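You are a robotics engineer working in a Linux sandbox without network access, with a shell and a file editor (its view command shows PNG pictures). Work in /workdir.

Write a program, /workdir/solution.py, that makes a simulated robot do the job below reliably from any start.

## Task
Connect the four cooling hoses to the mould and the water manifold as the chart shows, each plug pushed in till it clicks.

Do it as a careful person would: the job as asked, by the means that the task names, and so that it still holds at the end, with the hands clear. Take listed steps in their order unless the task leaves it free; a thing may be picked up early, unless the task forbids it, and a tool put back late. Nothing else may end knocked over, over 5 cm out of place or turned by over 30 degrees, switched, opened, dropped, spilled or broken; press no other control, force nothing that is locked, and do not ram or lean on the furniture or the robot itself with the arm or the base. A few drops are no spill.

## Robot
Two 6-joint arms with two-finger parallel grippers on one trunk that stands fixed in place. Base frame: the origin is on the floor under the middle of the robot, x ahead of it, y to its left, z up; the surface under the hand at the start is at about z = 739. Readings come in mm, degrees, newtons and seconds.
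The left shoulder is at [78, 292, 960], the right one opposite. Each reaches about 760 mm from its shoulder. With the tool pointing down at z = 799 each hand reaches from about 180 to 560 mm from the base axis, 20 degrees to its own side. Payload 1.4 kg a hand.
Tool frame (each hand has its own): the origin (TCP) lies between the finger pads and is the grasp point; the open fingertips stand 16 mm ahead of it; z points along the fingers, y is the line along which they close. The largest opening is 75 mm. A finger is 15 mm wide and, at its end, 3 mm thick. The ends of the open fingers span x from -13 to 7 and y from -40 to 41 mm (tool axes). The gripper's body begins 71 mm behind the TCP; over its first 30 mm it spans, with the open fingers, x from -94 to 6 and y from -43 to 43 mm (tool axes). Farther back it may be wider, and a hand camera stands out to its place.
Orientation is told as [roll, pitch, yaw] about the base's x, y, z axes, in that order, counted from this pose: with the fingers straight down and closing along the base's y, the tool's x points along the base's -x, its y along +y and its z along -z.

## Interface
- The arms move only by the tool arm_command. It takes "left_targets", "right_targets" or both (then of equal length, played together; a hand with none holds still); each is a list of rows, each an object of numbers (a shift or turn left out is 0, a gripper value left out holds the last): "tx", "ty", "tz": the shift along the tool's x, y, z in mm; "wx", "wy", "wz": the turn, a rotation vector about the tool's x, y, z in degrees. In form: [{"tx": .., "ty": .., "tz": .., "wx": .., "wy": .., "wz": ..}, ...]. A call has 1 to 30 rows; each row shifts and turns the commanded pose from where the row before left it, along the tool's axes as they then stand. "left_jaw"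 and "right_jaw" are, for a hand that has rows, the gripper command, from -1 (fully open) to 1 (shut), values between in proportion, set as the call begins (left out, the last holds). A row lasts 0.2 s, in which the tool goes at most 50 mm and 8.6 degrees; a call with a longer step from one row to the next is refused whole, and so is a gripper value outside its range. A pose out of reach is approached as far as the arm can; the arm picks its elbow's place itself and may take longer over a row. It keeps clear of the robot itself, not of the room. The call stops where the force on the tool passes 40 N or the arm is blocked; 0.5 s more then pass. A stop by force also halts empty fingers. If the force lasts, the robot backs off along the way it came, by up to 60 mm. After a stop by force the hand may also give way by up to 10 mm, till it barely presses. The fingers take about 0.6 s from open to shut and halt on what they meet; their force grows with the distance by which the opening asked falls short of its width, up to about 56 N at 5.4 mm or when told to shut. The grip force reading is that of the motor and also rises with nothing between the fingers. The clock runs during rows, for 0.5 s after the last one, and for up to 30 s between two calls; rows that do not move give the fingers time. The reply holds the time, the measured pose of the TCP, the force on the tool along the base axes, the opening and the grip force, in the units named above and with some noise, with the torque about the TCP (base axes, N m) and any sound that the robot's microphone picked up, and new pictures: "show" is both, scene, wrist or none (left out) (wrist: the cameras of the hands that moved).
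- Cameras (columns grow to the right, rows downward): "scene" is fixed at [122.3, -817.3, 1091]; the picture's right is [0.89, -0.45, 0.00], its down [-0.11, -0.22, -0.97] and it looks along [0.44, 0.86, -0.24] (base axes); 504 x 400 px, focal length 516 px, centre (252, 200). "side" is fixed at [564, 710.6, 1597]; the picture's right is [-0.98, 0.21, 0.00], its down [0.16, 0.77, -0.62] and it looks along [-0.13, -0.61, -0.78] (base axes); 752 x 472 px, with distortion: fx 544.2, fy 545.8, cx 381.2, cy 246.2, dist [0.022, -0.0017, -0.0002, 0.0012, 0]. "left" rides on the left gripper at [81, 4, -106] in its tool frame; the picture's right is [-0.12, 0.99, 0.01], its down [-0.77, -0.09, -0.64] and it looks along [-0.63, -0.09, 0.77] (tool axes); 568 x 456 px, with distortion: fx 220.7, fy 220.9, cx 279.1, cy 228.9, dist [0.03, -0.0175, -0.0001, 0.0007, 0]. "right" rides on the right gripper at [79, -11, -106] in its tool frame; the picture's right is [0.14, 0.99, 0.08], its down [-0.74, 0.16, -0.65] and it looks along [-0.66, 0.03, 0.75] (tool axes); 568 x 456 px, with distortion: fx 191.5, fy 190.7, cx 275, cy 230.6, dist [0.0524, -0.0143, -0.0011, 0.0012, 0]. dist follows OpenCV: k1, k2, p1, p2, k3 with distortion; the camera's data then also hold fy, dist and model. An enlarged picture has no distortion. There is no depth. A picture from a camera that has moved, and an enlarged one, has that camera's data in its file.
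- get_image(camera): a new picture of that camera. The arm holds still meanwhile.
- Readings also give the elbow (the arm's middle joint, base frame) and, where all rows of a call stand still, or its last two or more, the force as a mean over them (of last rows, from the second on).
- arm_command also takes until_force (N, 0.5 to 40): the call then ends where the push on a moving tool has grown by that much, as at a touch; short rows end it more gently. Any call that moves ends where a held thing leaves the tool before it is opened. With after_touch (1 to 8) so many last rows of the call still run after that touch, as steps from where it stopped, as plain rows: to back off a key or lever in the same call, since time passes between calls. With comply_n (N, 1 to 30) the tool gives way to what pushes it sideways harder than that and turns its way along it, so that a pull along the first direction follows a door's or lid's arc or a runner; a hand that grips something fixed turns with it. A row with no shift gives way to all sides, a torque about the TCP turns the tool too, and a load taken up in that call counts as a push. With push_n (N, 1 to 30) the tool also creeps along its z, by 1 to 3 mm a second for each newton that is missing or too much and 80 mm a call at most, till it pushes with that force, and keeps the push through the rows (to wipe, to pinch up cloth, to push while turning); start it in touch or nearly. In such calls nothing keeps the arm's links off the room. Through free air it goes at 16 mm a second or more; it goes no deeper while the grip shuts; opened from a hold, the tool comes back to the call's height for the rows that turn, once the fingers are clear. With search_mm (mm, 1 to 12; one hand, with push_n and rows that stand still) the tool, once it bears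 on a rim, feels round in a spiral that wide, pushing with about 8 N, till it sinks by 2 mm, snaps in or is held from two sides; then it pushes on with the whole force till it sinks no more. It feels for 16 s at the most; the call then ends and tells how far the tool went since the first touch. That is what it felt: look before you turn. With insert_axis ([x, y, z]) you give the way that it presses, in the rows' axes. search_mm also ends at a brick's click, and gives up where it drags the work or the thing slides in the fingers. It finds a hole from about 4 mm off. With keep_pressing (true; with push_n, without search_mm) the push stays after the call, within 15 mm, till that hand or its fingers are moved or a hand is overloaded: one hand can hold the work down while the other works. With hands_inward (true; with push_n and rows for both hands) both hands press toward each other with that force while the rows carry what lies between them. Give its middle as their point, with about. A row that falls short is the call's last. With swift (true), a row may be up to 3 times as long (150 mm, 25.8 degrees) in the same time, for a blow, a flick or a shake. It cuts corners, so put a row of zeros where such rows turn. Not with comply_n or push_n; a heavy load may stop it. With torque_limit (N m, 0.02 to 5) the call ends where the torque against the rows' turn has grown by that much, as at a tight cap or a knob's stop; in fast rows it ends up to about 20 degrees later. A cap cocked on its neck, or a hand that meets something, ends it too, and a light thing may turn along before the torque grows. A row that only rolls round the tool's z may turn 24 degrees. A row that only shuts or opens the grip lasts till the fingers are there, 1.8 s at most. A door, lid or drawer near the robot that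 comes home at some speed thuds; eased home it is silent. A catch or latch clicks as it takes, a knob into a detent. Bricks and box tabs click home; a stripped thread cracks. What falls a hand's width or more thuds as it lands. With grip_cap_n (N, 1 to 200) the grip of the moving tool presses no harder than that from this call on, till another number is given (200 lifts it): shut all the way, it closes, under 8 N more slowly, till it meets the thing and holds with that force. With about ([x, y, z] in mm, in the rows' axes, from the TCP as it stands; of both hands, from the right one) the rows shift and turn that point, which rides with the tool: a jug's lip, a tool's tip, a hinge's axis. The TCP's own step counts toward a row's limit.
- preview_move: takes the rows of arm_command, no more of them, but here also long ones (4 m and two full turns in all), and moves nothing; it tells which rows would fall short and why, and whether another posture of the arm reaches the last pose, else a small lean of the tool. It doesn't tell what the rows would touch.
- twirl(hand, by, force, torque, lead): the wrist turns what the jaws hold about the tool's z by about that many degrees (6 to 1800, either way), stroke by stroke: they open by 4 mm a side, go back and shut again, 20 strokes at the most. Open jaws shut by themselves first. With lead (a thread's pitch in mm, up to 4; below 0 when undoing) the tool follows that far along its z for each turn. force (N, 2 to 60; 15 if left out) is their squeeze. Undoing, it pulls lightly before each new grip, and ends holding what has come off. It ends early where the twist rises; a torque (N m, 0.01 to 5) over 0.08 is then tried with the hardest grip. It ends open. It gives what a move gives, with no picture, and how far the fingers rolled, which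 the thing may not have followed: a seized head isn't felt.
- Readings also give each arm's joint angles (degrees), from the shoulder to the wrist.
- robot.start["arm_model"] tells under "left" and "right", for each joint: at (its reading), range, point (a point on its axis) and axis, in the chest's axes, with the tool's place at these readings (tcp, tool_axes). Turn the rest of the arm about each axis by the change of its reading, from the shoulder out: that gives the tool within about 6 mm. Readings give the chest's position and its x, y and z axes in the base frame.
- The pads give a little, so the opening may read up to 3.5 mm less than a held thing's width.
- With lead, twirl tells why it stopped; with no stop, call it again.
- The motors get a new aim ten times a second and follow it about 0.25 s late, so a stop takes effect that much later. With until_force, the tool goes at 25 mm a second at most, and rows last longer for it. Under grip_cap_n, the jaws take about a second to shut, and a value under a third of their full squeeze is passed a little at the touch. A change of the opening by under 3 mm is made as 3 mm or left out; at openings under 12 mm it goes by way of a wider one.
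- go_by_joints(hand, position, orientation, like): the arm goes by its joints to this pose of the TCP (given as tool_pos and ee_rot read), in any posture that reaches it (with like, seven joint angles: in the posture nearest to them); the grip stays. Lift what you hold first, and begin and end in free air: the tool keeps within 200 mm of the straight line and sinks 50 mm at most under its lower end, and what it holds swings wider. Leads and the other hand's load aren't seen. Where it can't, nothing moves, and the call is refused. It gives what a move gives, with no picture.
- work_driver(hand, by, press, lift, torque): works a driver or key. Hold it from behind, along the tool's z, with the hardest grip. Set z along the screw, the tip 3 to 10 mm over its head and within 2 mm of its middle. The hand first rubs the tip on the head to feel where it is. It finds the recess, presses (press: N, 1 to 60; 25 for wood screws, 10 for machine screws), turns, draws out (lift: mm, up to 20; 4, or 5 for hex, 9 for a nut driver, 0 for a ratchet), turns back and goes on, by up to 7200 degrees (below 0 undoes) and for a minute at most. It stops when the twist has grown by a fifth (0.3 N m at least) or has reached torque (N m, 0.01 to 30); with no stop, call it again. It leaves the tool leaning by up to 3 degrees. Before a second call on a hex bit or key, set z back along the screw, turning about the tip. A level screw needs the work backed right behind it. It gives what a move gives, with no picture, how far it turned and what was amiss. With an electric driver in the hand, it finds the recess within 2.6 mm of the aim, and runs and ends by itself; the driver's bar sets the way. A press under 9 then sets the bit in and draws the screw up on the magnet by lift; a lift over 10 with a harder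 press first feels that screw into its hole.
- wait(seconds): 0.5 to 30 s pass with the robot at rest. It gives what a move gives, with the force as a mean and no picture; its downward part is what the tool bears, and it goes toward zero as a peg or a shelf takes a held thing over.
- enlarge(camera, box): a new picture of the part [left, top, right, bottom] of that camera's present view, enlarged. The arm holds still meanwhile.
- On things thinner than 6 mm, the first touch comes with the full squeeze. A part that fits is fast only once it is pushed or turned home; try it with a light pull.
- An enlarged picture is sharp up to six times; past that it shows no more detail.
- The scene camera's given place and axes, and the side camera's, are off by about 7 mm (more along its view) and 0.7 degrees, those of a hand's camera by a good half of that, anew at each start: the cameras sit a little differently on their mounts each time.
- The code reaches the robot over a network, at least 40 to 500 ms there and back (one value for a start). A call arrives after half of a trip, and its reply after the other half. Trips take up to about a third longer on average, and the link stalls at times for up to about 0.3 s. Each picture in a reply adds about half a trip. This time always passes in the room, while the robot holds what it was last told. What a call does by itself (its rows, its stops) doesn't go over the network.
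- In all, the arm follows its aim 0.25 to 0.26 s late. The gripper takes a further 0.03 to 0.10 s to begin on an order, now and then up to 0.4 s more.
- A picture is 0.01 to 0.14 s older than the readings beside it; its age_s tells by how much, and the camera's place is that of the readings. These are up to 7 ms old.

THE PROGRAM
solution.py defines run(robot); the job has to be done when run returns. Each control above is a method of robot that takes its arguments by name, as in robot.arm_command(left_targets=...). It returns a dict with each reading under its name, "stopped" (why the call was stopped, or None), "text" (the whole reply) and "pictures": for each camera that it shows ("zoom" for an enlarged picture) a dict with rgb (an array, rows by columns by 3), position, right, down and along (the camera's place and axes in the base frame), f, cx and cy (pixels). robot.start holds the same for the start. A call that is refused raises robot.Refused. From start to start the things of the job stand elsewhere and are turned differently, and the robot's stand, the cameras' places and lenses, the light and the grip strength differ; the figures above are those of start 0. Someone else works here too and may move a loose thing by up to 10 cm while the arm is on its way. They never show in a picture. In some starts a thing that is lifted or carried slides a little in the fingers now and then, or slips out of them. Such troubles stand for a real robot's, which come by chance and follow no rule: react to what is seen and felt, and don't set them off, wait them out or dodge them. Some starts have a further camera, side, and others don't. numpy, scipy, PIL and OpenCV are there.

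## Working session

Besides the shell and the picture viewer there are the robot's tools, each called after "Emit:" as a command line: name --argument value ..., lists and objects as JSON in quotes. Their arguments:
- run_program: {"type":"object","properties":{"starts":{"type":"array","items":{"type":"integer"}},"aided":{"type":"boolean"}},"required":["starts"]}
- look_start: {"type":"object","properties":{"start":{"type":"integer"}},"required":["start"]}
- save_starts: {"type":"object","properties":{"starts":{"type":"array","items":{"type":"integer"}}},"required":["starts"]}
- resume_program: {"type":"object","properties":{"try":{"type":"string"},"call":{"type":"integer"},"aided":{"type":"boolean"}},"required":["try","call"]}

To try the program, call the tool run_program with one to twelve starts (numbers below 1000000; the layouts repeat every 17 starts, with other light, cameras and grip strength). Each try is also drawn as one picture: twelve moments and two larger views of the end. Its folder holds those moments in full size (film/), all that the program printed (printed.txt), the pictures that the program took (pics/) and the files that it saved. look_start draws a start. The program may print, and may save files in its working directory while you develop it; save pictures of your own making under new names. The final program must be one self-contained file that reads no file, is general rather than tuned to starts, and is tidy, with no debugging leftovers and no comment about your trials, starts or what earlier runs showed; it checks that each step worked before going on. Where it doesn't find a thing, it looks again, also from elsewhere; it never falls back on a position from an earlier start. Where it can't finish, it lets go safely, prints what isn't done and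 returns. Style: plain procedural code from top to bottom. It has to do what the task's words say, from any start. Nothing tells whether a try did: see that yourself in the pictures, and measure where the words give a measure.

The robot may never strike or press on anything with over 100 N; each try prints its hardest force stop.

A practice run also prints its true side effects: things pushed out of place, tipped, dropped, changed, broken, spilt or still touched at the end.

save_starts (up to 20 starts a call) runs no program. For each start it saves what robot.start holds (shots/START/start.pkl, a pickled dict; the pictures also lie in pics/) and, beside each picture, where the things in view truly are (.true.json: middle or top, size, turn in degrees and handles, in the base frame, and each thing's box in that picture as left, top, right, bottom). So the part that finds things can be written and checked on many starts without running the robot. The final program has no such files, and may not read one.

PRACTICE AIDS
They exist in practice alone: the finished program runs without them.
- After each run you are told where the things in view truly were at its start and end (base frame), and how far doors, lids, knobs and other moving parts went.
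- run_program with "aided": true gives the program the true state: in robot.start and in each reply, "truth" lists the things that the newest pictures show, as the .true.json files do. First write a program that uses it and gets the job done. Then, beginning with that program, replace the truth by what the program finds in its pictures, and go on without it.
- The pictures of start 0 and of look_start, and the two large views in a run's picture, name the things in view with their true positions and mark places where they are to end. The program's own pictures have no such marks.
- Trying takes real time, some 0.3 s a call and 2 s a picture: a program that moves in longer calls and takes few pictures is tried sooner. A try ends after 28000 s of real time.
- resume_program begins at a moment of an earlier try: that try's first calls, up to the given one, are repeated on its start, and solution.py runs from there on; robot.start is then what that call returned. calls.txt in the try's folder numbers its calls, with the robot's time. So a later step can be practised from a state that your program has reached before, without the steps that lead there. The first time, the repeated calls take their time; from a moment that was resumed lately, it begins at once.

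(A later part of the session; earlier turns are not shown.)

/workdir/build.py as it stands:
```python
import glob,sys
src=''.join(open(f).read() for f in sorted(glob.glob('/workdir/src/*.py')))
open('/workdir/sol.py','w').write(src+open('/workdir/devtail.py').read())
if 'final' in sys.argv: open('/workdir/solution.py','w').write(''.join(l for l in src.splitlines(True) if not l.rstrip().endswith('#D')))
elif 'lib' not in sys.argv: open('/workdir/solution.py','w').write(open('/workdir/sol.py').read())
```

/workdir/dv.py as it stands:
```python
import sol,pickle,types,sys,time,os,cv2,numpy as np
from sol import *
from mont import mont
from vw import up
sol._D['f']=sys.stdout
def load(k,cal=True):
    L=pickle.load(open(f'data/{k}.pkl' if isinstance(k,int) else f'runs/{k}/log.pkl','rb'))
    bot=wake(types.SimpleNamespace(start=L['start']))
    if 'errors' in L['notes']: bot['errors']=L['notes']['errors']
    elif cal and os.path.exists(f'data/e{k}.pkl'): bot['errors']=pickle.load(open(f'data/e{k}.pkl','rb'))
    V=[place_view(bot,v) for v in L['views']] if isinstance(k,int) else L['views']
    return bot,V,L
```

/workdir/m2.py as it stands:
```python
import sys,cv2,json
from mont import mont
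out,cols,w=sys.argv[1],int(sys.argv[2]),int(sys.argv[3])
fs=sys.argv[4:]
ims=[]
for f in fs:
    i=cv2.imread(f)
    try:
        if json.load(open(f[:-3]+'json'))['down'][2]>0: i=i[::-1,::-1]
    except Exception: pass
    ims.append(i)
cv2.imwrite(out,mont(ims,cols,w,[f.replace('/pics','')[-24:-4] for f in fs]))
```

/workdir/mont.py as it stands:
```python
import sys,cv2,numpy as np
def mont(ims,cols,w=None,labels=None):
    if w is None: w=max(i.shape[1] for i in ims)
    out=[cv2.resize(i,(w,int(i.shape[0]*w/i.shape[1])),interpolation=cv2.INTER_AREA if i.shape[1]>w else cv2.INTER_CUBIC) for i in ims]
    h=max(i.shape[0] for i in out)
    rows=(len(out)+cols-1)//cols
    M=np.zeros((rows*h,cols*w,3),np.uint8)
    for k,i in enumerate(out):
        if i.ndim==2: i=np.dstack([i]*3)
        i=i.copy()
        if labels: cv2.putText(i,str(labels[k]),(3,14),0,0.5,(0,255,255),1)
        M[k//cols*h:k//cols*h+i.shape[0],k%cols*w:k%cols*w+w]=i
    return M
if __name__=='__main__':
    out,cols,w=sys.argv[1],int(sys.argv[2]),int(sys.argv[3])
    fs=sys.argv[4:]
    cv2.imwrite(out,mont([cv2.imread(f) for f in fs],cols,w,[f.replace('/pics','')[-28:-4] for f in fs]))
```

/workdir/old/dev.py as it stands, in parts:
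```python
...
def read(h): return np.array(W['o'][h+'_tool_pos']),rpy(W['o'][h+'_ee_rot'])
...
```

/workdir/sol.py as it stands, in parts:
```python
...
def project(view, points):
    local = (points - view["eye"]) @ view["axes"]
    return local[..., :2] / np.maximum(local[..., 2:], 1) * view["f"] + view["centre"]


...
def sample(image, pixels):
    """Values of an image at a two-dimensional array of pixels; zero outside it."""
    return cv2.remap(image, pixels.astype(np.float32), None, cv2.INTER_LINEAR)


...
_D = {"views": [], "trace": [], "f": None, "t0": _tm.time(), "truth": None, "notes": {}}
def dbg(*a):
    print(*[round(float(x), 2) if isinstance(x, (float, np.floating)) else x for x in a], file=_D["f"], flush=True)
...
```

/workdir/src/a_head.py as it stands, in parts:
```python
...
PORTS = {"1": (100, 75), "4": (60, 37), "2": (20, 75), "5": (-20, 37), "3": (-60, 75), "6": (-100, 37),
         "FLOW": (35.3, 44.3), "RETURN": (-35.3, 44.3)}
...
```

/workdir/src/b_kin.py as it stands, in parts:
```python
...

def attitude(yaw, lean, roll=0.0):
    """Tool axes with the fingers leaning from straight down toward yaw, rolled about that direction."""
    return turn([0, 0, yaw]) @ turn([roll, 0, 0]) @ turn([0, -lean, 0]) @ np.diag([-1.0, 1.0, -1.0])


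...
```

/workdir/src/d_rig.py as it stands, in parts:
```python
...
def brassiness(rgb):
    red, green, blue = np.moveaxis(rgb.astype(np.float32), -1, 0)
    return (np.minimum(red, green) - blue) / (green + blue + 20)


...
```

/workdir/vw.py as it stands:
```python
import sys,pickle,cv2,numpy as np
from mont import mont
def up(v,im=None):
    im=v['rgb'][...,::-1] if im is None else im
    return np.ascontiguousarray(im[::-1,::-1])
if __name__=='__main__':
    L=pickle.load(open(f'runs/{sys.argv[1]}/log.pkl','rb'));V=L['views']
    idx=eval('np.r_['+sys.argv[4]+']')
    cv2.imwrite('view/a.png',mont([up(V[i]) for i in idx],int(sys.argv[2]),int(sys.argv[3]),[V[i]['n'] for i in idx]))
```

View /workdir/view/a.png

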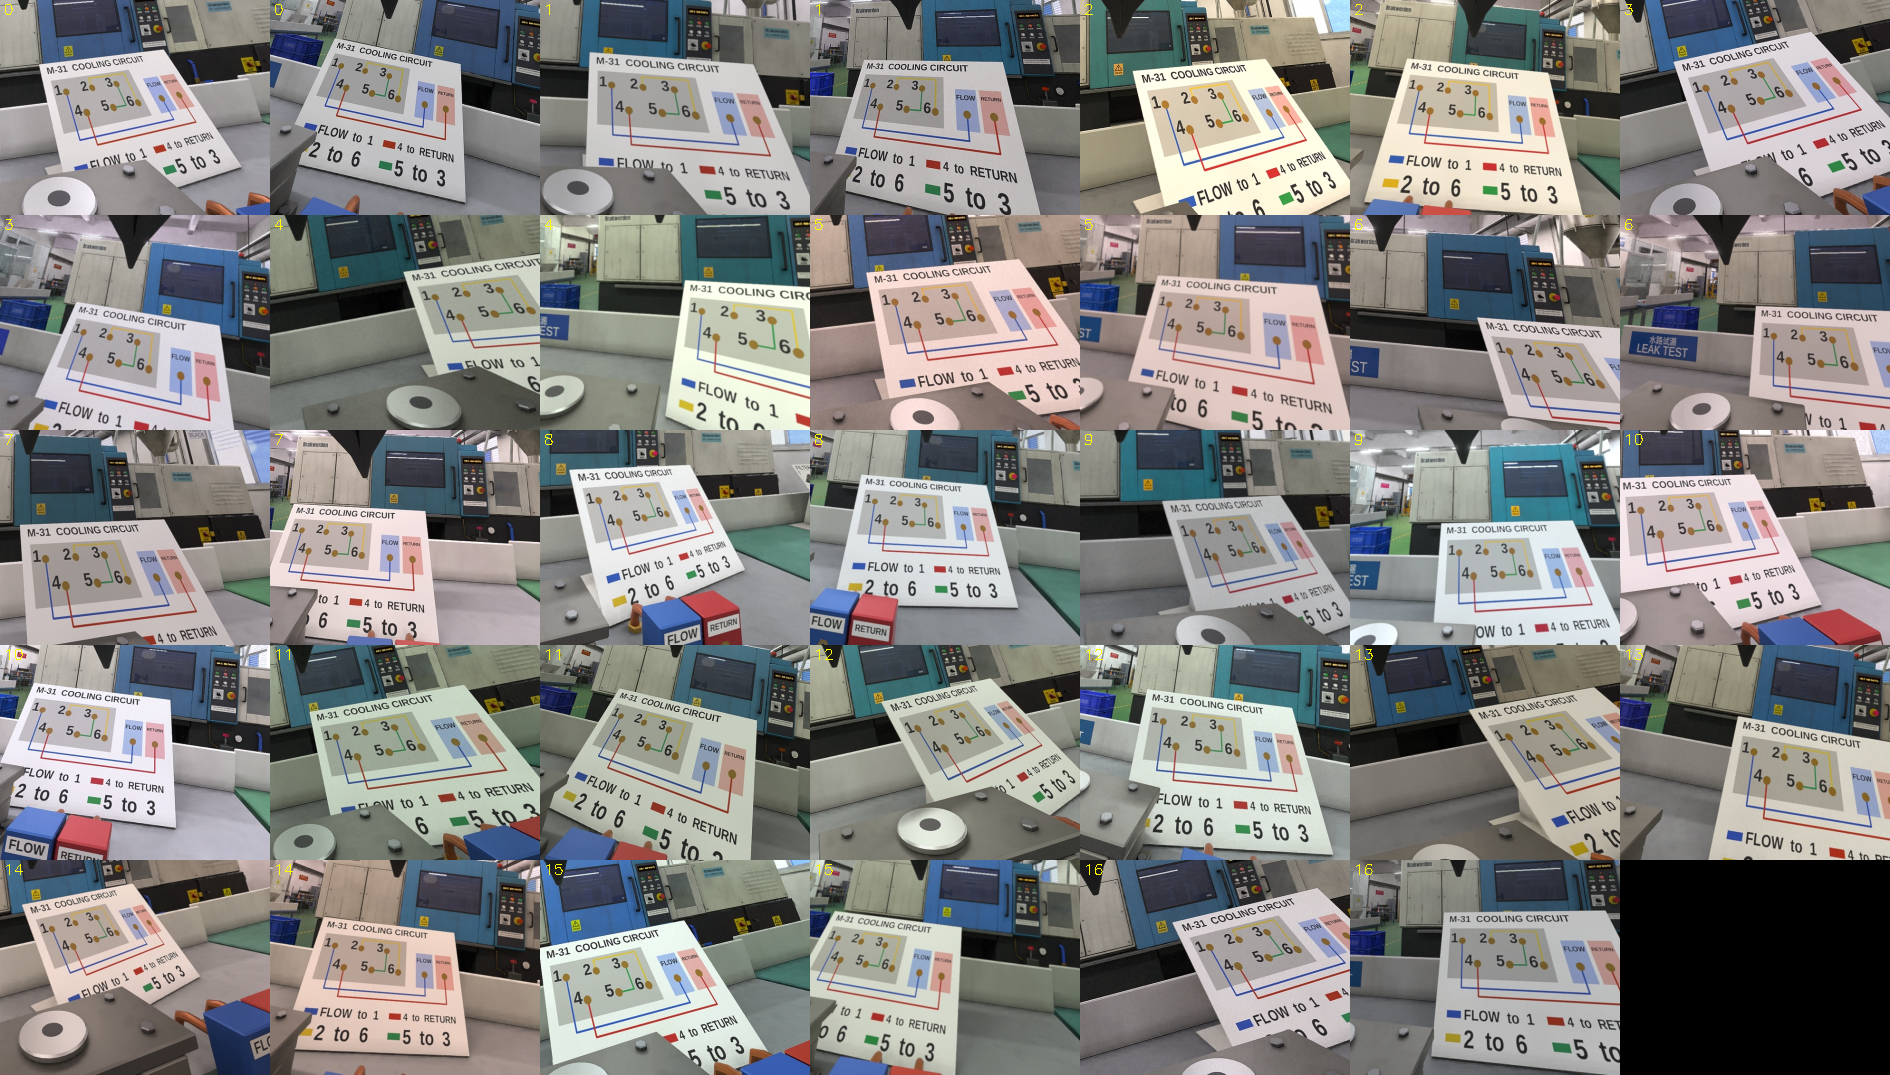

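```bash
cd /workdir && cat >> src/d_rig.py <<'E'


def chart_map(view):
    """The homography from the chart's drawing to the picture, found from its eight brown dots, or None."""
    brass = cv2.GaussianBlur(brassiness(view["rgb"]), (0, 0), 1.0)
    for level in (0.3, 0.22, 0.38, 0.15):
        blobs = cv2.morphologyEx((brass > level).astype(np.uint8), cv2.MORPH_OPEN, np.ones((5, 5), np.uint8))
        _, _, boxes, middles = cv2.connectedComponentsWithStats(blobs)
        dots = middles[(boxes[:, 2:4].max(axis=1) < 45) & (boxes[:, 4] > 0.55 * boxes[:, 2] * boxes[:, 3])][:30]
        for corners in itertools.permutations(dots, 3):
            guess = cv2.getAffineTransform(CHART_DOTS[[0, 3, 4]], np.float32(corners))
            scale = np.sqrt(max(np.linalg.det(guess[:, :2]), 0))
            gaps = np.linalg.norm(cv2.transform(CHART_DOTS[:, None], guess) - dots, axis=2)
            if gaps[:6].min(axis=1).max() >= 18 * scale:
                continue
            mapping = cv2.findHomography(CHART_DOTS[:6], dots[gaps[:6].argmin(axis=1)])[0]
            if mapping is None:
                continue
            gaps = np.linalg.norm(cv2.perspectiveTransform(CHART_DOTS[:, None], mapping) - dots, axis=2)
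            if gaps[:6].min(axis=1).max() < 4 * scale and gaps.min(axis=1).max() < 30 * scale:
                return cv2.findHomography(CHART_DOTS, dots[gaps.argmin(axis=1)])[0]
    return None
E
cat >> src/a_head.py <<'E'
CHART_DOTS = np.float32([[0, 0], [40, 60], [80, 0], [120, 60], [160, 0], [200, 60], [290, 60], [350, 60]])
E
python3 build.py lib; python3 - <<'E'
from dv import *
for k in (1,2,9):
    bot,V,L=load(k);v=V[49]
    brass = cv2.GaussianBlur(brassiness(v["rgb"]), (0, 0), 1.0)
    blobs = cv2.morphologyEx((brass > 0.3).astype(np.uint8), cv2.MORPH_OPEN, np.ones((5, 5), np.uint8))
    _, _, boxes, m = cv2.connectedComponentsWithStats(blobs)
    d=m[(boxes[:,4]>60)&(boxes[:,4]<300)&(m[:,1]<320)&(m[:,1]>160)];d=d[np.argsort(-d[:,0])]
    print(len(d))
    H=cv2.findHomography(CHART_DOTS[:6],d[:6])[0]
    print(cv2.perspectiveTransform(d[:,None],np.linalg.inv(H))[:,0].ravel())
    g=np.float32(np.dstack(np.meshgrid(np.arange(-60,420,.5),np.arange(-80,200,.5))))
    im=sample(v['rgb'],cv2.perspectiveTransform(g,H))
    rig=pickle.load(open(f'data/r{k}.pkl','rb'));print([(np.array(t['centre'])-rig['origin'])@rig['axes'] for t in v['truth'] if 'chart' in t['name']])
cv2.imwrite('view/a.png',im[...,::-1])
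E
```

```text
1Traceback (most recent call last):
  File "<stdin>", line 9, in <module>
cv2.error: OpenCV(4.12.0) /io/opencv/modules/calib3d/src/fundam.cpp:390: error: (-28:Unknown error code -28) The input arrays should have at least 4 corresponding point sets to calculate Homography in function 'findHomography'
```

View /workdir/view/a.png

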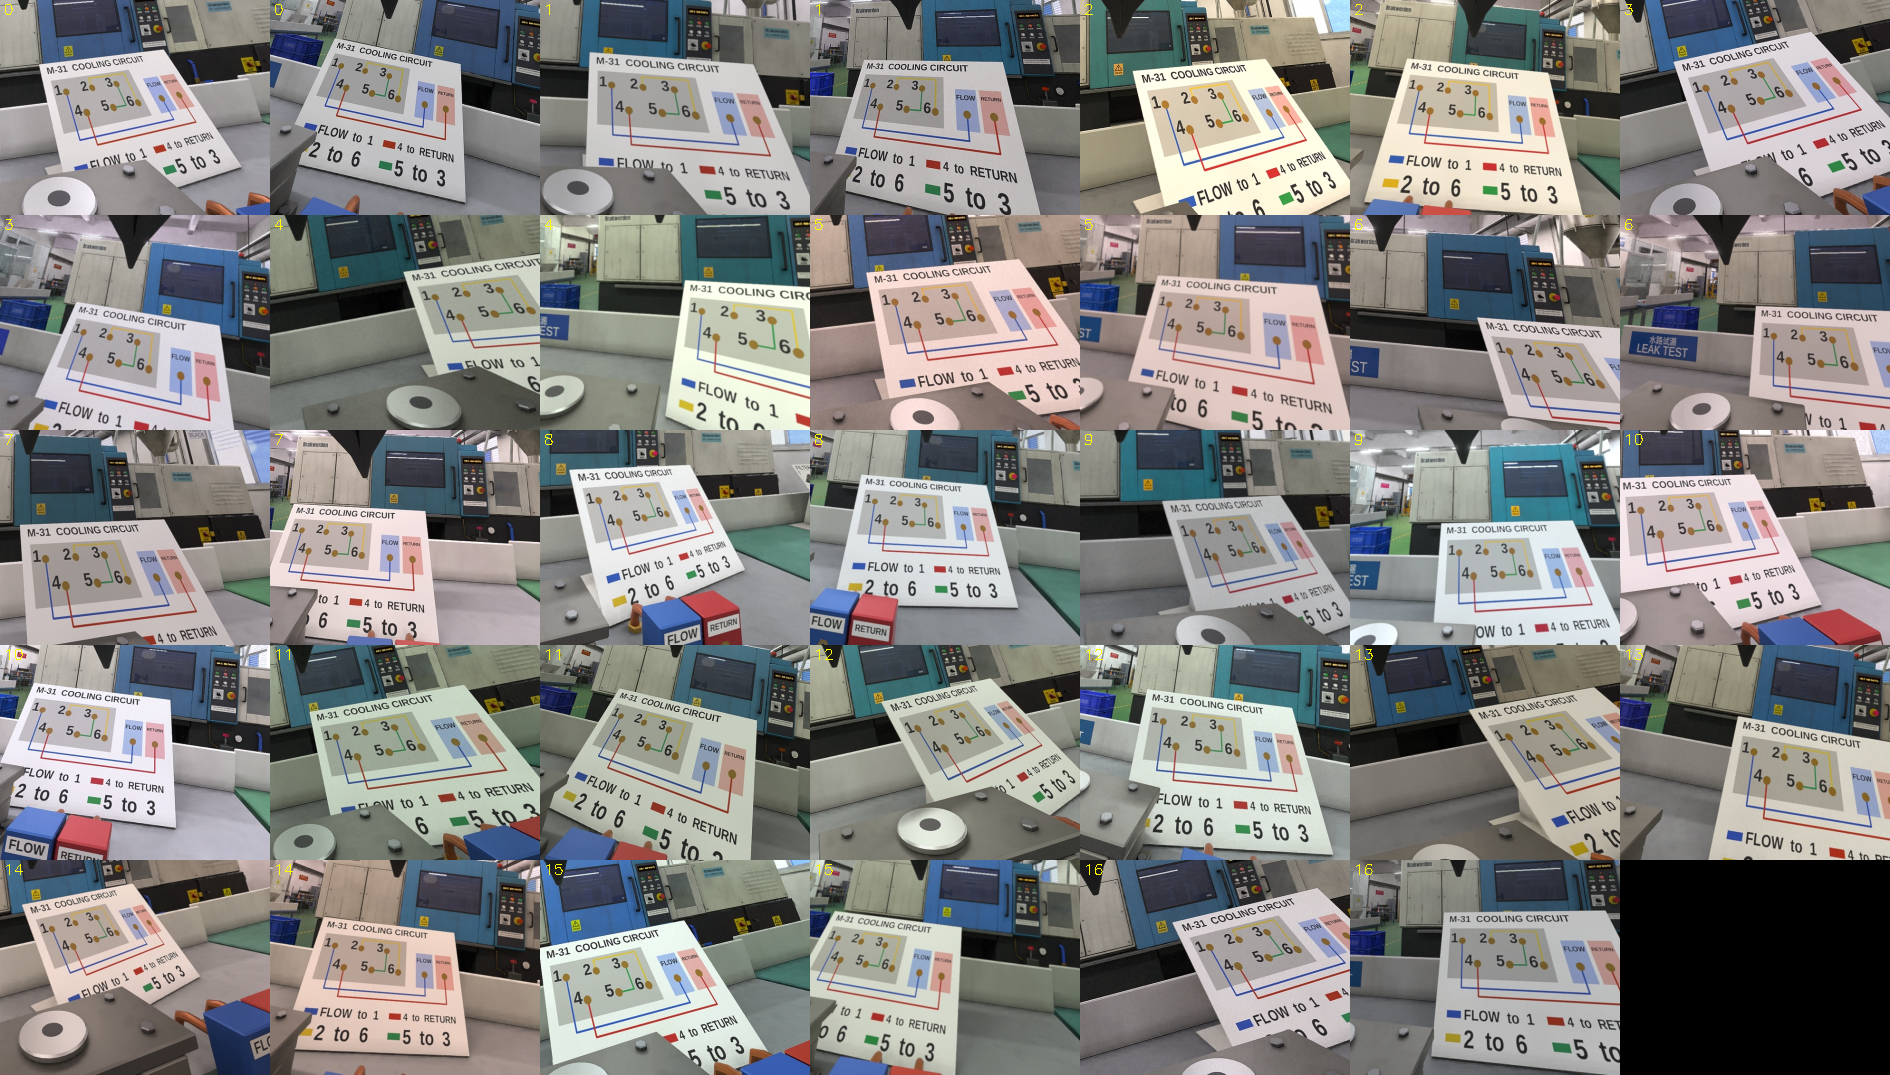

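```bash
cd /workdir && python3 - <<'E'
from dv import *
for k in (1,2,9):
    bot,V,L=load(k);v=V[49]
    brass = cv2.GaussianBlur(brassiness(v["rgb"]), (0, 0), 1.0)
    blobs = cv2.morphologyEx((brass > 0.2).astype(np.uint8), cv2.MORPH_OPEN, np.ones((5, 5), np.uint8))
    _, _, boxes, m = cv2.connectedComponentsWithStats(blobs)
    d=m[(boxes[:,4]>40)&(boxes[:,4]<300)&(m[:,1]<320)&(m[:,1]>130)];d=d[np.argsort(-d[:,0])]
    print(len(d),[round(float(brass[int(y),int(x)]),2) for x,y in d])
    H=cv2.findHomography(CHART_DOTS[:6],d[:6])[0]
    print(cv2.perspectiveTransform(d[:,None],np.linalg.inv(H))[:,0].ravel())
    g=np.float32(np.dstack(np.meshgrid(np.arange(-60,420,.7),np.arange(-80,200,.7))))
    im=sample(v['rgb'],cv2.perspectiveTransform(g,H))
    rig=pickle.load(open(f'data/r{k}.pkl','rb'));print([(np.array(t['centre'])-rig['origin'])@rig['axes'] for t in v['truth'] if 'chart' in t['name']])
cv2.imwrite('view/a.png',im[...,::-1])
E
```

```text
9 [0.3, 0.3, 0.3, 0.31, 0.32, 0.32, 0.31, 0.32, 0.5]
[  0.1   0.1  40.   59.9  79.9  -0.1 120.1  60.1 160.    0.1 200.   59.9 281.4  60.2 345.3  60.2 482.3 -17.2]
[]
9 [0.39, 0.38, 0.38, 0.38, 0.38, 0.38, 0.39, 0.38, 0.51]
[   0.1   -0.1   40.    60.    79.8    0.   120.    60.2  160.1    0.1  200.    59.8  282.5   60.   347.3   60.5  448.9 -131.2]
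[]
8 [0.49, 0.24, 0.24, 0.24, 0.24, 0.24, 0.24, 0.44]
[ 35.9  59.6  40.   54.5  57.3 -82.3  45.7  63.5  62.7  55.   63.7  71.5  63.8  80.9  49.3  75.7]
[]
```

```bash
cd /workdir && sed -i 's/\[290, 60\], \[350, 60\]/[282, 60], [346, 60]/' src/a_head.py && sed -i 's/for level in (0.3, 0.22, 0.38, 0.15)/for level in (0.22, 0.16, 0.29, 0.36)/' src/d_rig.py && cat >> src/d_rig.py <<'E'


def read_chart(view):
    """The two ports for each hose, by the colour of the line that leaves each dot.  None if unreadable."""
    mapping = chart_map(view)
    if mapping is None:
        return None
    angles = np.radians(np.arange(0, 360, 5))
    spokes = np.arange(15, 20)[:, None, None] * np.c_[np.cos(angles), np.sin(angles)]
    rings = np.array([sample(view["rgb"], cv2.perspectiveTransform(dot + spokes, mapping)).mean(axis=0)
                      for dot in CHART_DOTS])
    rings = np.float32(rings / np.median(rings[:6], axis=(0, 1)))
    circuit = {colour: [] for colour in HUES}
    for port, ring, hues in zip(PORTS, rings, cv2.cvtColor(rings, cv2.COLOR_RGB2HSV)[..., 0]):
        hue = hues[np.ptp(ring, axis=1).argmax()]
        dbg("chart", port, hue, np.ptp(ring, axis=1).max())  #D
        circuit[min(HUES, key=lambda colour: abs(wrap(hue - HUES[colour])))].append(port)
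    return circuit if all(len(ports) == 2 for ports in circuit.values()) else None
E
cat >> src/a_head.py <<'E'
HUES = {"yellow": 48, "green": 145, "red": 3, "blue": 222}
E
python3 - <<'E'
s=open('/workdir/src/b_kin.py').read()
s=s.replace('''def attitude(''','''def wrap(angle):
    return (angle + 180) % 360 - 180


def attitude(''',1)
open('/workdir/src/b_kin.py','w').write(s)
E
python3 build.py lib; python3 - <<'E'
from dv import *
sol._D['f']=open('/tmp/log','w')
T={'yellow':['2','6'],'green':['5','3'],'red':['4','RETURN'],'blue':['1','FLOW']}
for k in range(17):
    bot,V,L=load(k);t=time.time()
    print(k,[None if c is None else c==T for c in map(read_chart,V[46:50])],round(time.time()-t,1))
E
for p in 1 4 2 5 3 6 FLOW RETURN; do grep "chart $p " /tmp/log | awk '{h=$3;if(h>300)h-=360; if(NR==1||h<a)a=h; if(NR==1||h>b)b=h; if(NR==1||$4<c)c=$4} END{print $2,a,b,c}'; done
```

```text
0 [None, True, None, True] 0.1
1 [None, None, None, True] 0.1
2 [None, True, None, None] 0.1
3 [None, True, None, True] 0.1
4 [None, None, None, None] 0.1
5 [None, True, None, True] 0.0
6 [None, None, None, None] 0.1
7 [None, True, None, True] 0.1
8 [None, None, None, True] 0.1
9 [None, None, None, True] 0.1
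10 [None, True, None, None] 0.0
11 [None, True, None, True] 0.2
12 [None, True, None, True] 0.1
13 [None, None, True, True] 0.2
14 [None, None, None, True] 0.1
15 [None, True, None, True] 0.1
16 [None, True, None, True] 0.1
1 219.85 231.36 0.29
4 -5.46 223.86 0.37
2 42.42 223.16 0.39
5 131.37 223.18 0.24
3 128.3 222.94 0.2
6 42.62 222.77 0.38
FLOW 219.35 228.03 0.43
RETURN -7.13 256.54 0.3
```

```bash
cd /workdir && python3 - <<'E'
s=open('src/d_rig.py').read()
s=s.replace('''    for level in (0.22, 0.16, 0.29, 0.36):
        blobs = cv2.morphologyEx((brass > level).astype(np.uint8), cv2.MORPH_OPEN, np.ones((5, 5), np.uint8))''','''    for width, level in itertools.product((6, 4), (0.22, 0.16, 0.29, 0.36)):
        blobs = cv2.morphologyEx((brass > level).astype(np.uint8), cv2.MORPH_OPEN, np.ones((width, width), np.uint8))''')
s=s.replace("if gaps[:6].min(axis=1).max() >= 18 * scale:","if gaps[:6].min(axis=1).max() >= 25 * scale or len(set(gaps[:6].argmin(axis=1))) < 6:")
s=s.replace("""            if gaps[:6].min(axis=1).max() < 4 * scale and gaps.min(axis=1).max() < 30 * scale:""","""            if gaps.min(axis=1).max() < 35 * scale and len(set(gaps.argmin(axis=1))) == 8:""")
s=s.replace("(6, 4)","(7, 5, 3)")
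open('src/d_rig.py','w').write(s)
E
python3 build.py lib; python3 - <<'E'
from dv import *
sol._D['f']=open('/tmp/log','w')
T={'yellow':['2','6'],'green':['5','3'],'red':['4','RETURN'],'blue':['1','FLOW']}
for k in range(17):
    bot,V,L=load(k);t=time.time()
    print(k,[None if c is None else c==T for c in map(read_chart,V[46:50])],round(time.time()-t,1))
E
for p in 1 4 2 5 3 6 FLOW RETURN; do grep "chart $p " /tmp/log | awk '{h=$3;if(h>300)h-=360; if(NR==1||h<a)a=h; if(NR==1||h>b)b=h; if(NR==1||$4<c)c=$4} END{print $2,a,b,c}'; done
```

```text
0 [None, True, True, True] 0.2
1 [True, True, True, True] 0.2
2 [True, True, True, True] 0.2
3 [True, True, True, True] 0.2
4 [None, None, None, None] 0.5
5 [None, True, None, True] 0.2
6 [None, None, True, None] 0.3
7 [True, True, True, True] 0.2
8 [None, True, True, True] 0.3
9 [None, True, None, True] 0.2
10 [None, True, None, True] 0.1
11 [True, True, True, True] 0.3
12 [None, True, True, True] 0.1
13 [None, None, True, True] 0.5
14 [None, True, True, True] 0.2
15 [True, True, True, True] 0.2
16 [True, True, None, True] 0.2
1 40.67 236.04 0.18
4 -5.46 241.03 0.22
2 41.87 239.02 0.26
5 5.14 261.4 0.12
3 27.84 204.94 0.12
6 39.39 224.67 0.26
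FLOW 13.2 228.03 0.42
RETURN -9.71 230.9 0.2
```

```bash
cd /workdir && python3 - <<'E'
s=open('src/d_rig.py').read()
s=s.replace("""                return cv2.findHomography(CHART_DOTS, dots[gaps.argmin(axis=1)])[0]
""","""                back, fits = cv2.findHomography(dots[gaps.argmin(axis=1)], CHART_DOTS, cv2.RANSAC, 6.0)
                if back is not None and fits.all():
                    return np.linalg.pinv(back)
""")
open('src/d_rig.py','w').write(s)
E
cat > src/e_plug.py <<'E'


# ---------------------------------------------------------------- seeing the hoses and plugs

def hue_and_saturation(view):
    """HSV of a picture after taking out the colour cast, which shows in the grey table and mould."""
    rgb = cv2.GaussianBlur(view["rgb"].astype(np.float32), (0, 0), 0.7) + 4
    pixels = rgb[::4, ::4].reshape(-1, 3)
    grey = pixels[(np.ptp(pixels, axis=1) < 0.27 * pixels.max(axis=1)) & (pixels.min(axis=1) > 55)]
    cast = np.median(grey / grey.mean(axis=1, keepdims=True), axis=0) if len(grey) > 200 else np.float32(1)
    return cv2.cvtColor(rgb / cast, cv2.COLOR_RGB2HSV)
E
python3 build.py lib; python3 - <<'E'
from dv import *
ims=[]
for k in range(17):
    bot,V,L=load(k);rig=pickle.load(open(f'data/r{k}.pkl','rb'))
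    Y,X=np.meshgrid(np.arange(560,-740,-2.),np.arange(150,-300,-2.))
    P=rig['origin']+np.dstack([X,Y,0*X+5])@rig['axes'].T
    im=np.zeros((*X.shape,3),np.uint8);best=np.full(X.shape,1e9)
    for v in V[40:44]:
        a=sample(cv2.cvtColor(hue_and_saturation(v),cv2.COLOR_HSV2BGR),project(v,P)).clip(0,255);d=np.linalg.norm(P-v['eye'],axis=2);m=(a.min(2)>3)&(d<best)
        im[m]=a[m];best[m]=d[m]
    for y in (-300,0,300):
        p=(np.array([300,y,740])-rig['origin'])@rig['axes'];cv2.drawMarker(im,(int((560-p[1])/2),int((150-p[0])/2)),(0,0,0),0,8)
    ims.append(im)
cv2.imwrite('view/a.png',mont(ims,3,650,range(17)))
E
```

```text
(no output)
```

View /workdir/view/a.png

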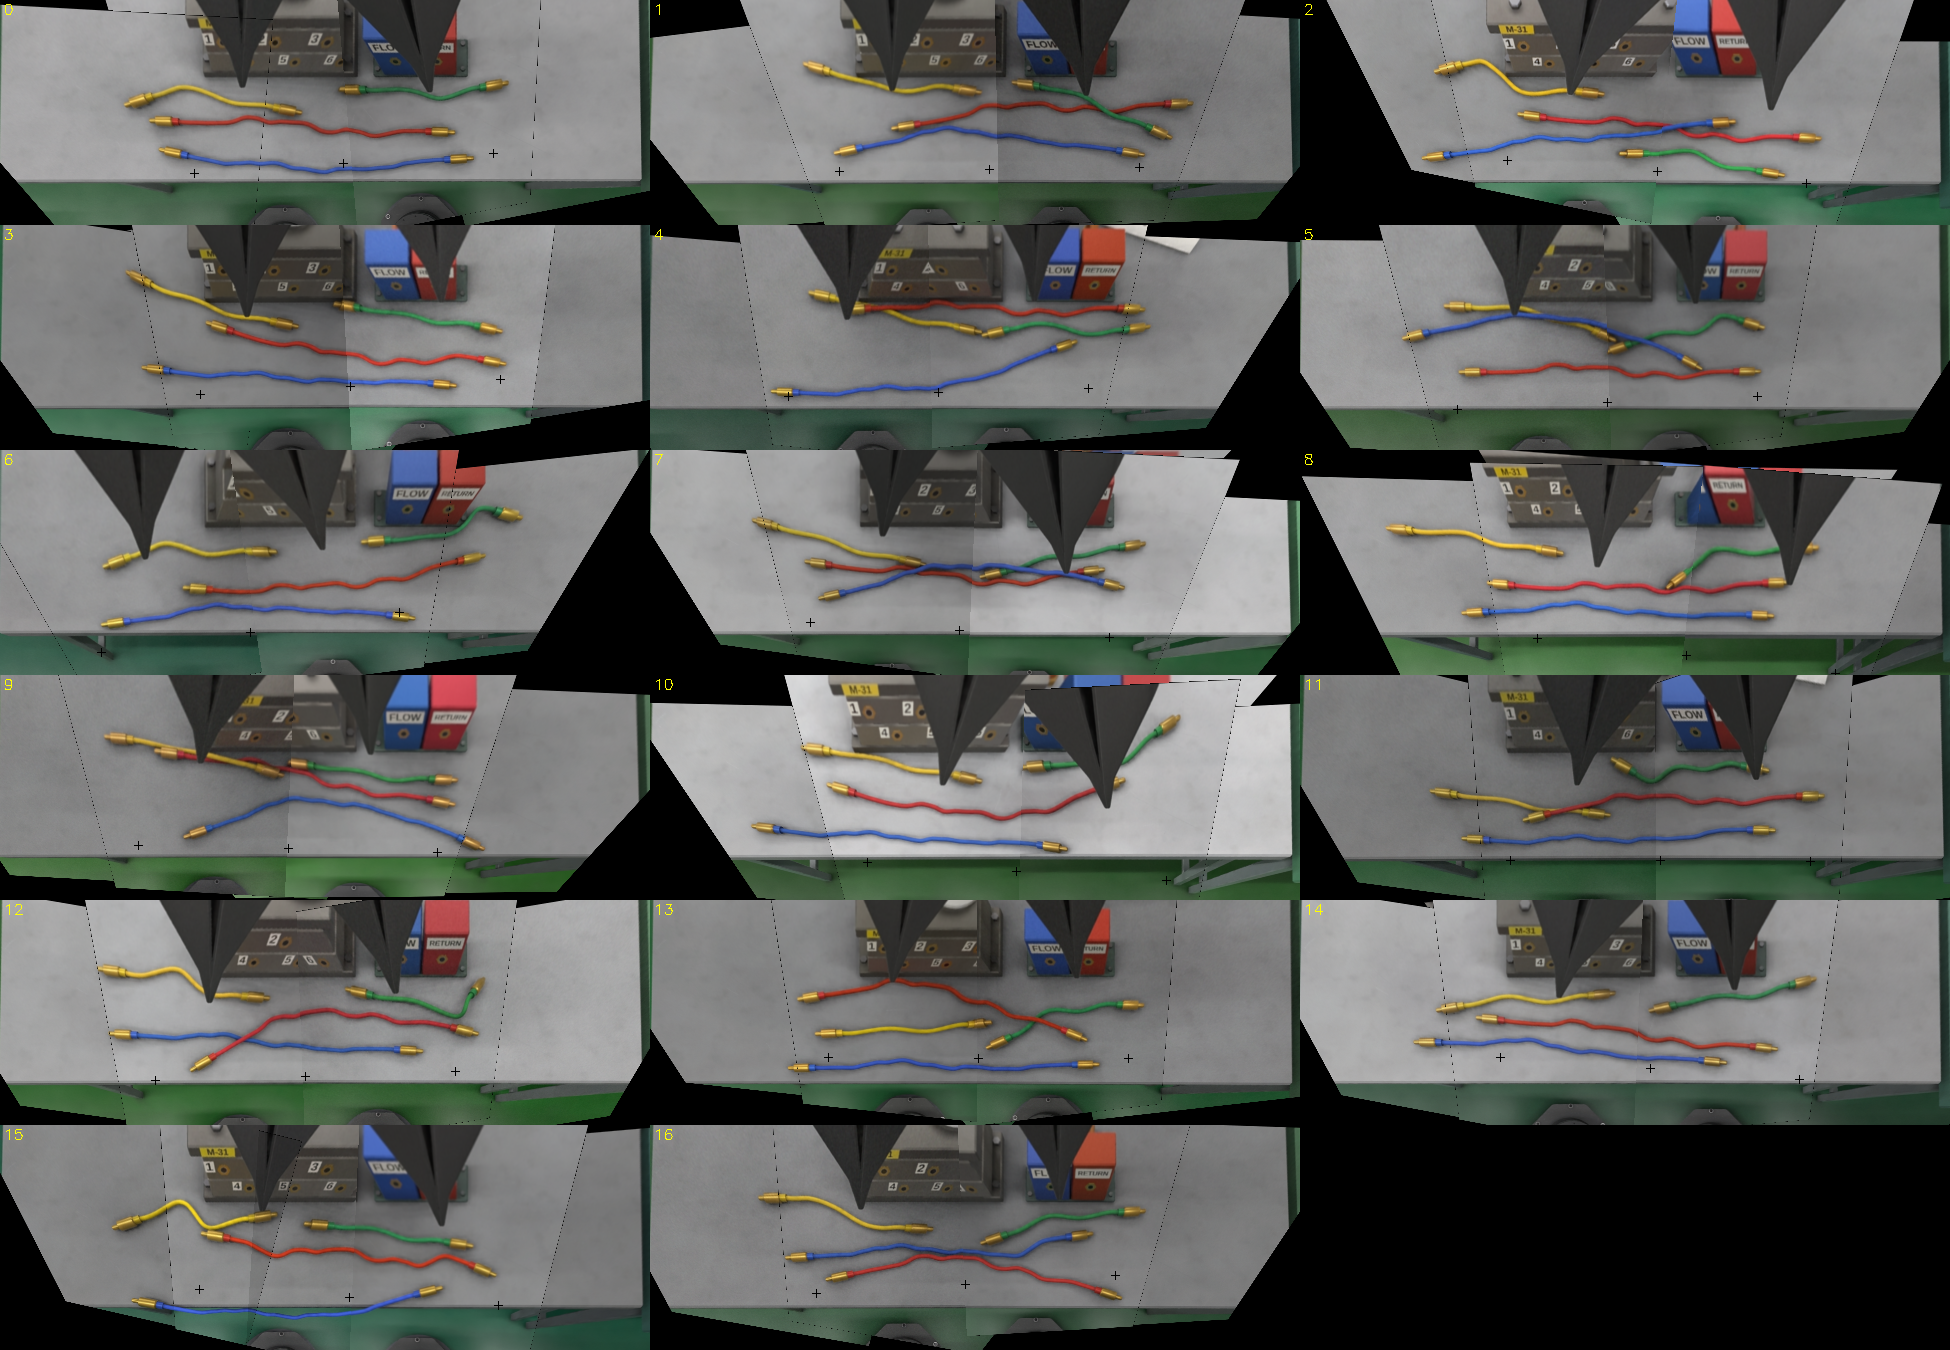

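```bash
cd /workdir && ls runs/007_start0 runs/007_start0/pics | head -70 | tr '\n' ' '; cut -c1-170 runs/007_start0/printed.txt | tail -32; ls runs/006_start0/pics | grep png | tr '\n' ' '
```

```text
runs/007_start0: calls.txt film film.png log.pkl log.txt pics printed.txt solution.py  runs/007_start0/pics: 000_left.json 000_left.png 000_right.json 000_right.png 000_scene.json 000_scene.png 000_side.json 000_side.png 036_zoom.json 036_zoom.png 040_zoom.json 040_zoom.png 041_zoom.json 041_zoom.png 065_zoom.json 065_zoom.png 066_zoom.json 066_zoom.png 070_zoom.json 070_zoom.png 071_zoom.json 071_zoom.png 076_zoom.json 076_zoom.png 077_zoom.json 077_zoom.png 078_zoom.json 078_zoom.png 000_left.png 000_right.png 000_scene.png 000_side.png 009_zoom.png 013_zoom.png 014_zoom.png 050_zoom.png 051_zoom.png 056_zoom.png 057_zoom.png 062_zoom.png 063_zoom.png 064_zoom.png 
```

```bash
cd /workdir && tail -52 runs/007_start0/solution.py | cut -c1-220; cut -c1-150 runs/007_start0/log.txt | tail -22; python3 m2.py view/a.png 4 450 runs/007_start0/pics/0{36,40,41,65,66,70,76,78}_zoom.png
```

```text
    finally: done()
def go():
    L,Rr='left','right';PI=-33
    c=np.array([414.5,105,748.4]);d=np.array([-7,-26,0])/27;yaw=-105
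    move(Rr,[415,-150,820],[0,-35,85])
    P=W['ports'][5];M=rv([0,0,-4.3])
    for pi,dz in ((-25,7),(-29,7),(-33,7),(-37,7),(-15,46),(-20,46),(-25,46)):
        move(L,P+M@[-55,60,dz],[0,pi,-4.3],jaw=jaw(18))
        move(L,P+M@[-12,60,dz],[0,pi,-4.3],step=4,still=2)
        say('touch',pi,M.T@(true(L)[0]-P),torpy(true(L)[1]))
        move(L,P+M@[-55,60,dz],[0,pi,-4.3])
    g=c-19*d+[0,0,7]
    move(L,g+[0,0,60],[0,PI,yaw],jaw=jaw(32))
    move(L,g+[0,0,15],[0,PI,yaw],step=10)
    move(L,g+[0,0,-4],[0,PI,yaw],still=2)
    move(L,g+[0,0,0],[0,PI,yaw],jaw=1,still=4)
    move(L,g+[0,0,50],[0,PI,yaw],step=10)
    look(L,true(L)[0],35,'up')
    P=W['ports'][5];M=rv([0,0,-4.3]);n=M[:,0];R=rpy([0,PI,-4.3])
    tip=R.T@M@[44.5,0,-7]
    t=lambda x,y=0,z=0:P+M@[x,y,z]-R@tip
    def at():
        p,Rt=true(L);return M.T@(p+Rt@tip-P)
    def Q(x,y=0,z=0,F=(0,0,0)):
        q=ik(L,t(x,y,z),R);return q+lean(L,q,M@F,P+M@[x,y,z])
    move(L,t(-25)+[0,0,15],R,step=10)
    move(L,t(-10),R,step=5,still=2)
    look(L,true(L)[0],35,'pre');look(Rr,P-20*n,50,'pre')
    best=None
    for y,z in ((0,-3),(0,-5),(0,-7),(-3,-4),(3,-4)):
        qgo(L,[Q(-10,y,z)]*3+[Q(x,y,z) for x in (-8,-6,-4,-2,-2)],'#');a=at()
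        o=qgo(L,[Q(0,y,z),Q(2,y,z),Q(2,y,z,(1,0,0)),Q(2,y,z,(2,0,0)),Q(2,y,z,(3,0,0))]+[Q(2,y,z,(3,0,0))]*2,'#');b=at()
        say('probe',y,z,a,b,o['left_mean force'],'click' in o['text'])
        if best is None or b[0]>best[0]:best=b;yz=(y,z)
        if 'click' in o['text']: return
    y,z=yz
    qgo(L,[Q(-10,y,z)]*3+[Q(x,y,z) for x in (-8,-6,-4,-2,0,2)],'#')
    for F in (3,6,9,12,15,18,21):
        x=at()[0]
        o=qgo(L,[Q(x,*best[1:],(F-1.5,0,0))]+[Q(x,*best[1:],(F,0,0))]*3);say(F,at())
        if 'click' in o['text'] or o['stopped']: say(o['text'][-200:],[k for k in o if 'click' in k or 'sound' in k]);break
    look(L,true(L)[0],35,'in');look(Rr,P-20*n,50,'in')
    b=at()
    for F in (15,20):
        o=qgo(L,[Q(*b,(F-2.5,0,0))]+[Q(*b,(F,0,0))]*3);say(F,at())
        if o['stopped']: break
    look(L,true(L)[0],35,'in');look(Rr,P-20*n,50,'in')
    qgo(L,[Q(*b,(f,0,0)) for f in np.linspace(F,0,9)]+[Q(*b)]);say(at())
    qgo(L,[Q(*b)]*3,jaw=jaw(30))
    move(L,t(-5)+[0,0,50],R,step=10)
    z=look(Rr,P-20*n,50,'out');look('side',[420,150,760],260);look(L,P,60,'out')
    say(plugs(z['truth']))
3 [ 0.71  1.45 -2.47]
82.8 q left true [436.62  15.9  782.52] [ -0.86 -33.4   -3.86] lag [-36.08   7.66 -25.01] F [-3.6, 0.8, -2.2] [-4.38, 0.01, -2.17] w 17.4 56.3  
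6 [ 2.2   2.03 -1.95]
84.2 q left true [440.61  15.52 783.51] [ -0.67 -34.1   -3.67] lag [-51.51   9.73 -38.67] F [-7.2, 1.5, -3.1] [-8.6, 2.43, -2.43] w 17.4 55.6  
9 [ 6.28  2.19 -0.42]
85.6 q left true [442.69  15.89 784.19] [ -0.48 -33.99  -3.76] lag [-70.8   11.47 -54.16] F [-10.4, 1.2, -1.1] [-13.76, 3.62, -1.48] w 17.4 55.8  
12 [8.31 2.74 0.18]
87.0 q left true [444.68  16.05 785.06] [ -0.38 -34.2   -3.57] lag [-87.24  12.   -70.4 ] F [-15.4, 3.4, -1.3] [-16.85, 3.73, -1.53] w 17.4 55.8  
15 [10.31  3.26  1.2 ]
88.4 q left true [450.04  15.55 787.03] [ -0.87 -34.58  -3.18] lag [-99.32  10.89 -86.43] F [-16.6, 1.7, -1.3] [-17.13, 2.06, -2.2] w 17.4 55.6  ['hea
18 [15.73  3.21  3.47]
89.8 q left true [451.72  15.83 786.71] [ -0.58 -34.38  -3.27] lag [-117.65    9.18 -106.33] F [-23.2, 3.7, -0.1] [-24.11, 4.88, -1.8] w 17.4 56.1  
21 [17.36  3.7   3.  ]
91.6 q left true [450.36  15.29 786.21] [  0.02 -33.09  -3.94] lag [-90.53   8.64 -75.71] F [-18.1, 2.2, -1.7] [-18.54, 2.63, -0.23] w 17.4 56.0  
15 [15.91  2.85  1.49]
93.0 q left true [451.67  15.76 786.79] [  0.02 -33.29  -3.75] lag [-114.16    7.32 -105.51] F [-22.5, 1.9, -2.9] [-21.1, 2.39, -3.31] w 17.4 55.9  
20 [17.2   3.57  2.22]
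95.9 q left true [445.64  14.31 784.64] [  0.02 -31.99  -4.62] lag [-6.19 -2.21 -3.27] F [-0.4, -2.4, -1.0]  w 17.4 55.9  
[11.13  0.99 -0.93]
97.2 q left true [447.25  14.87 784.81] [ -0.07 -32.18  -4.33] lag [-4.59 -1.61 -3.07] F [0.2, -0.7, 0.1] [0.83, -1.62, -0.83] w 30.4 0.0  
99.0 move left true [430.65  15.65 834.72] [ -0.44 -32.82  -3.86] lag [ 1.36  1.32 -0.04] F [2.6, -3.4, -1.6]  w 30.4 0.0  
{'blue': [(array([349., 340., 748.]), array([0.27, 0.96, 0.  ])), (array([ 307., -226.,  748.]), array([ 0., -1.,  0.]))], 'red': [(array([409., 356.,
```

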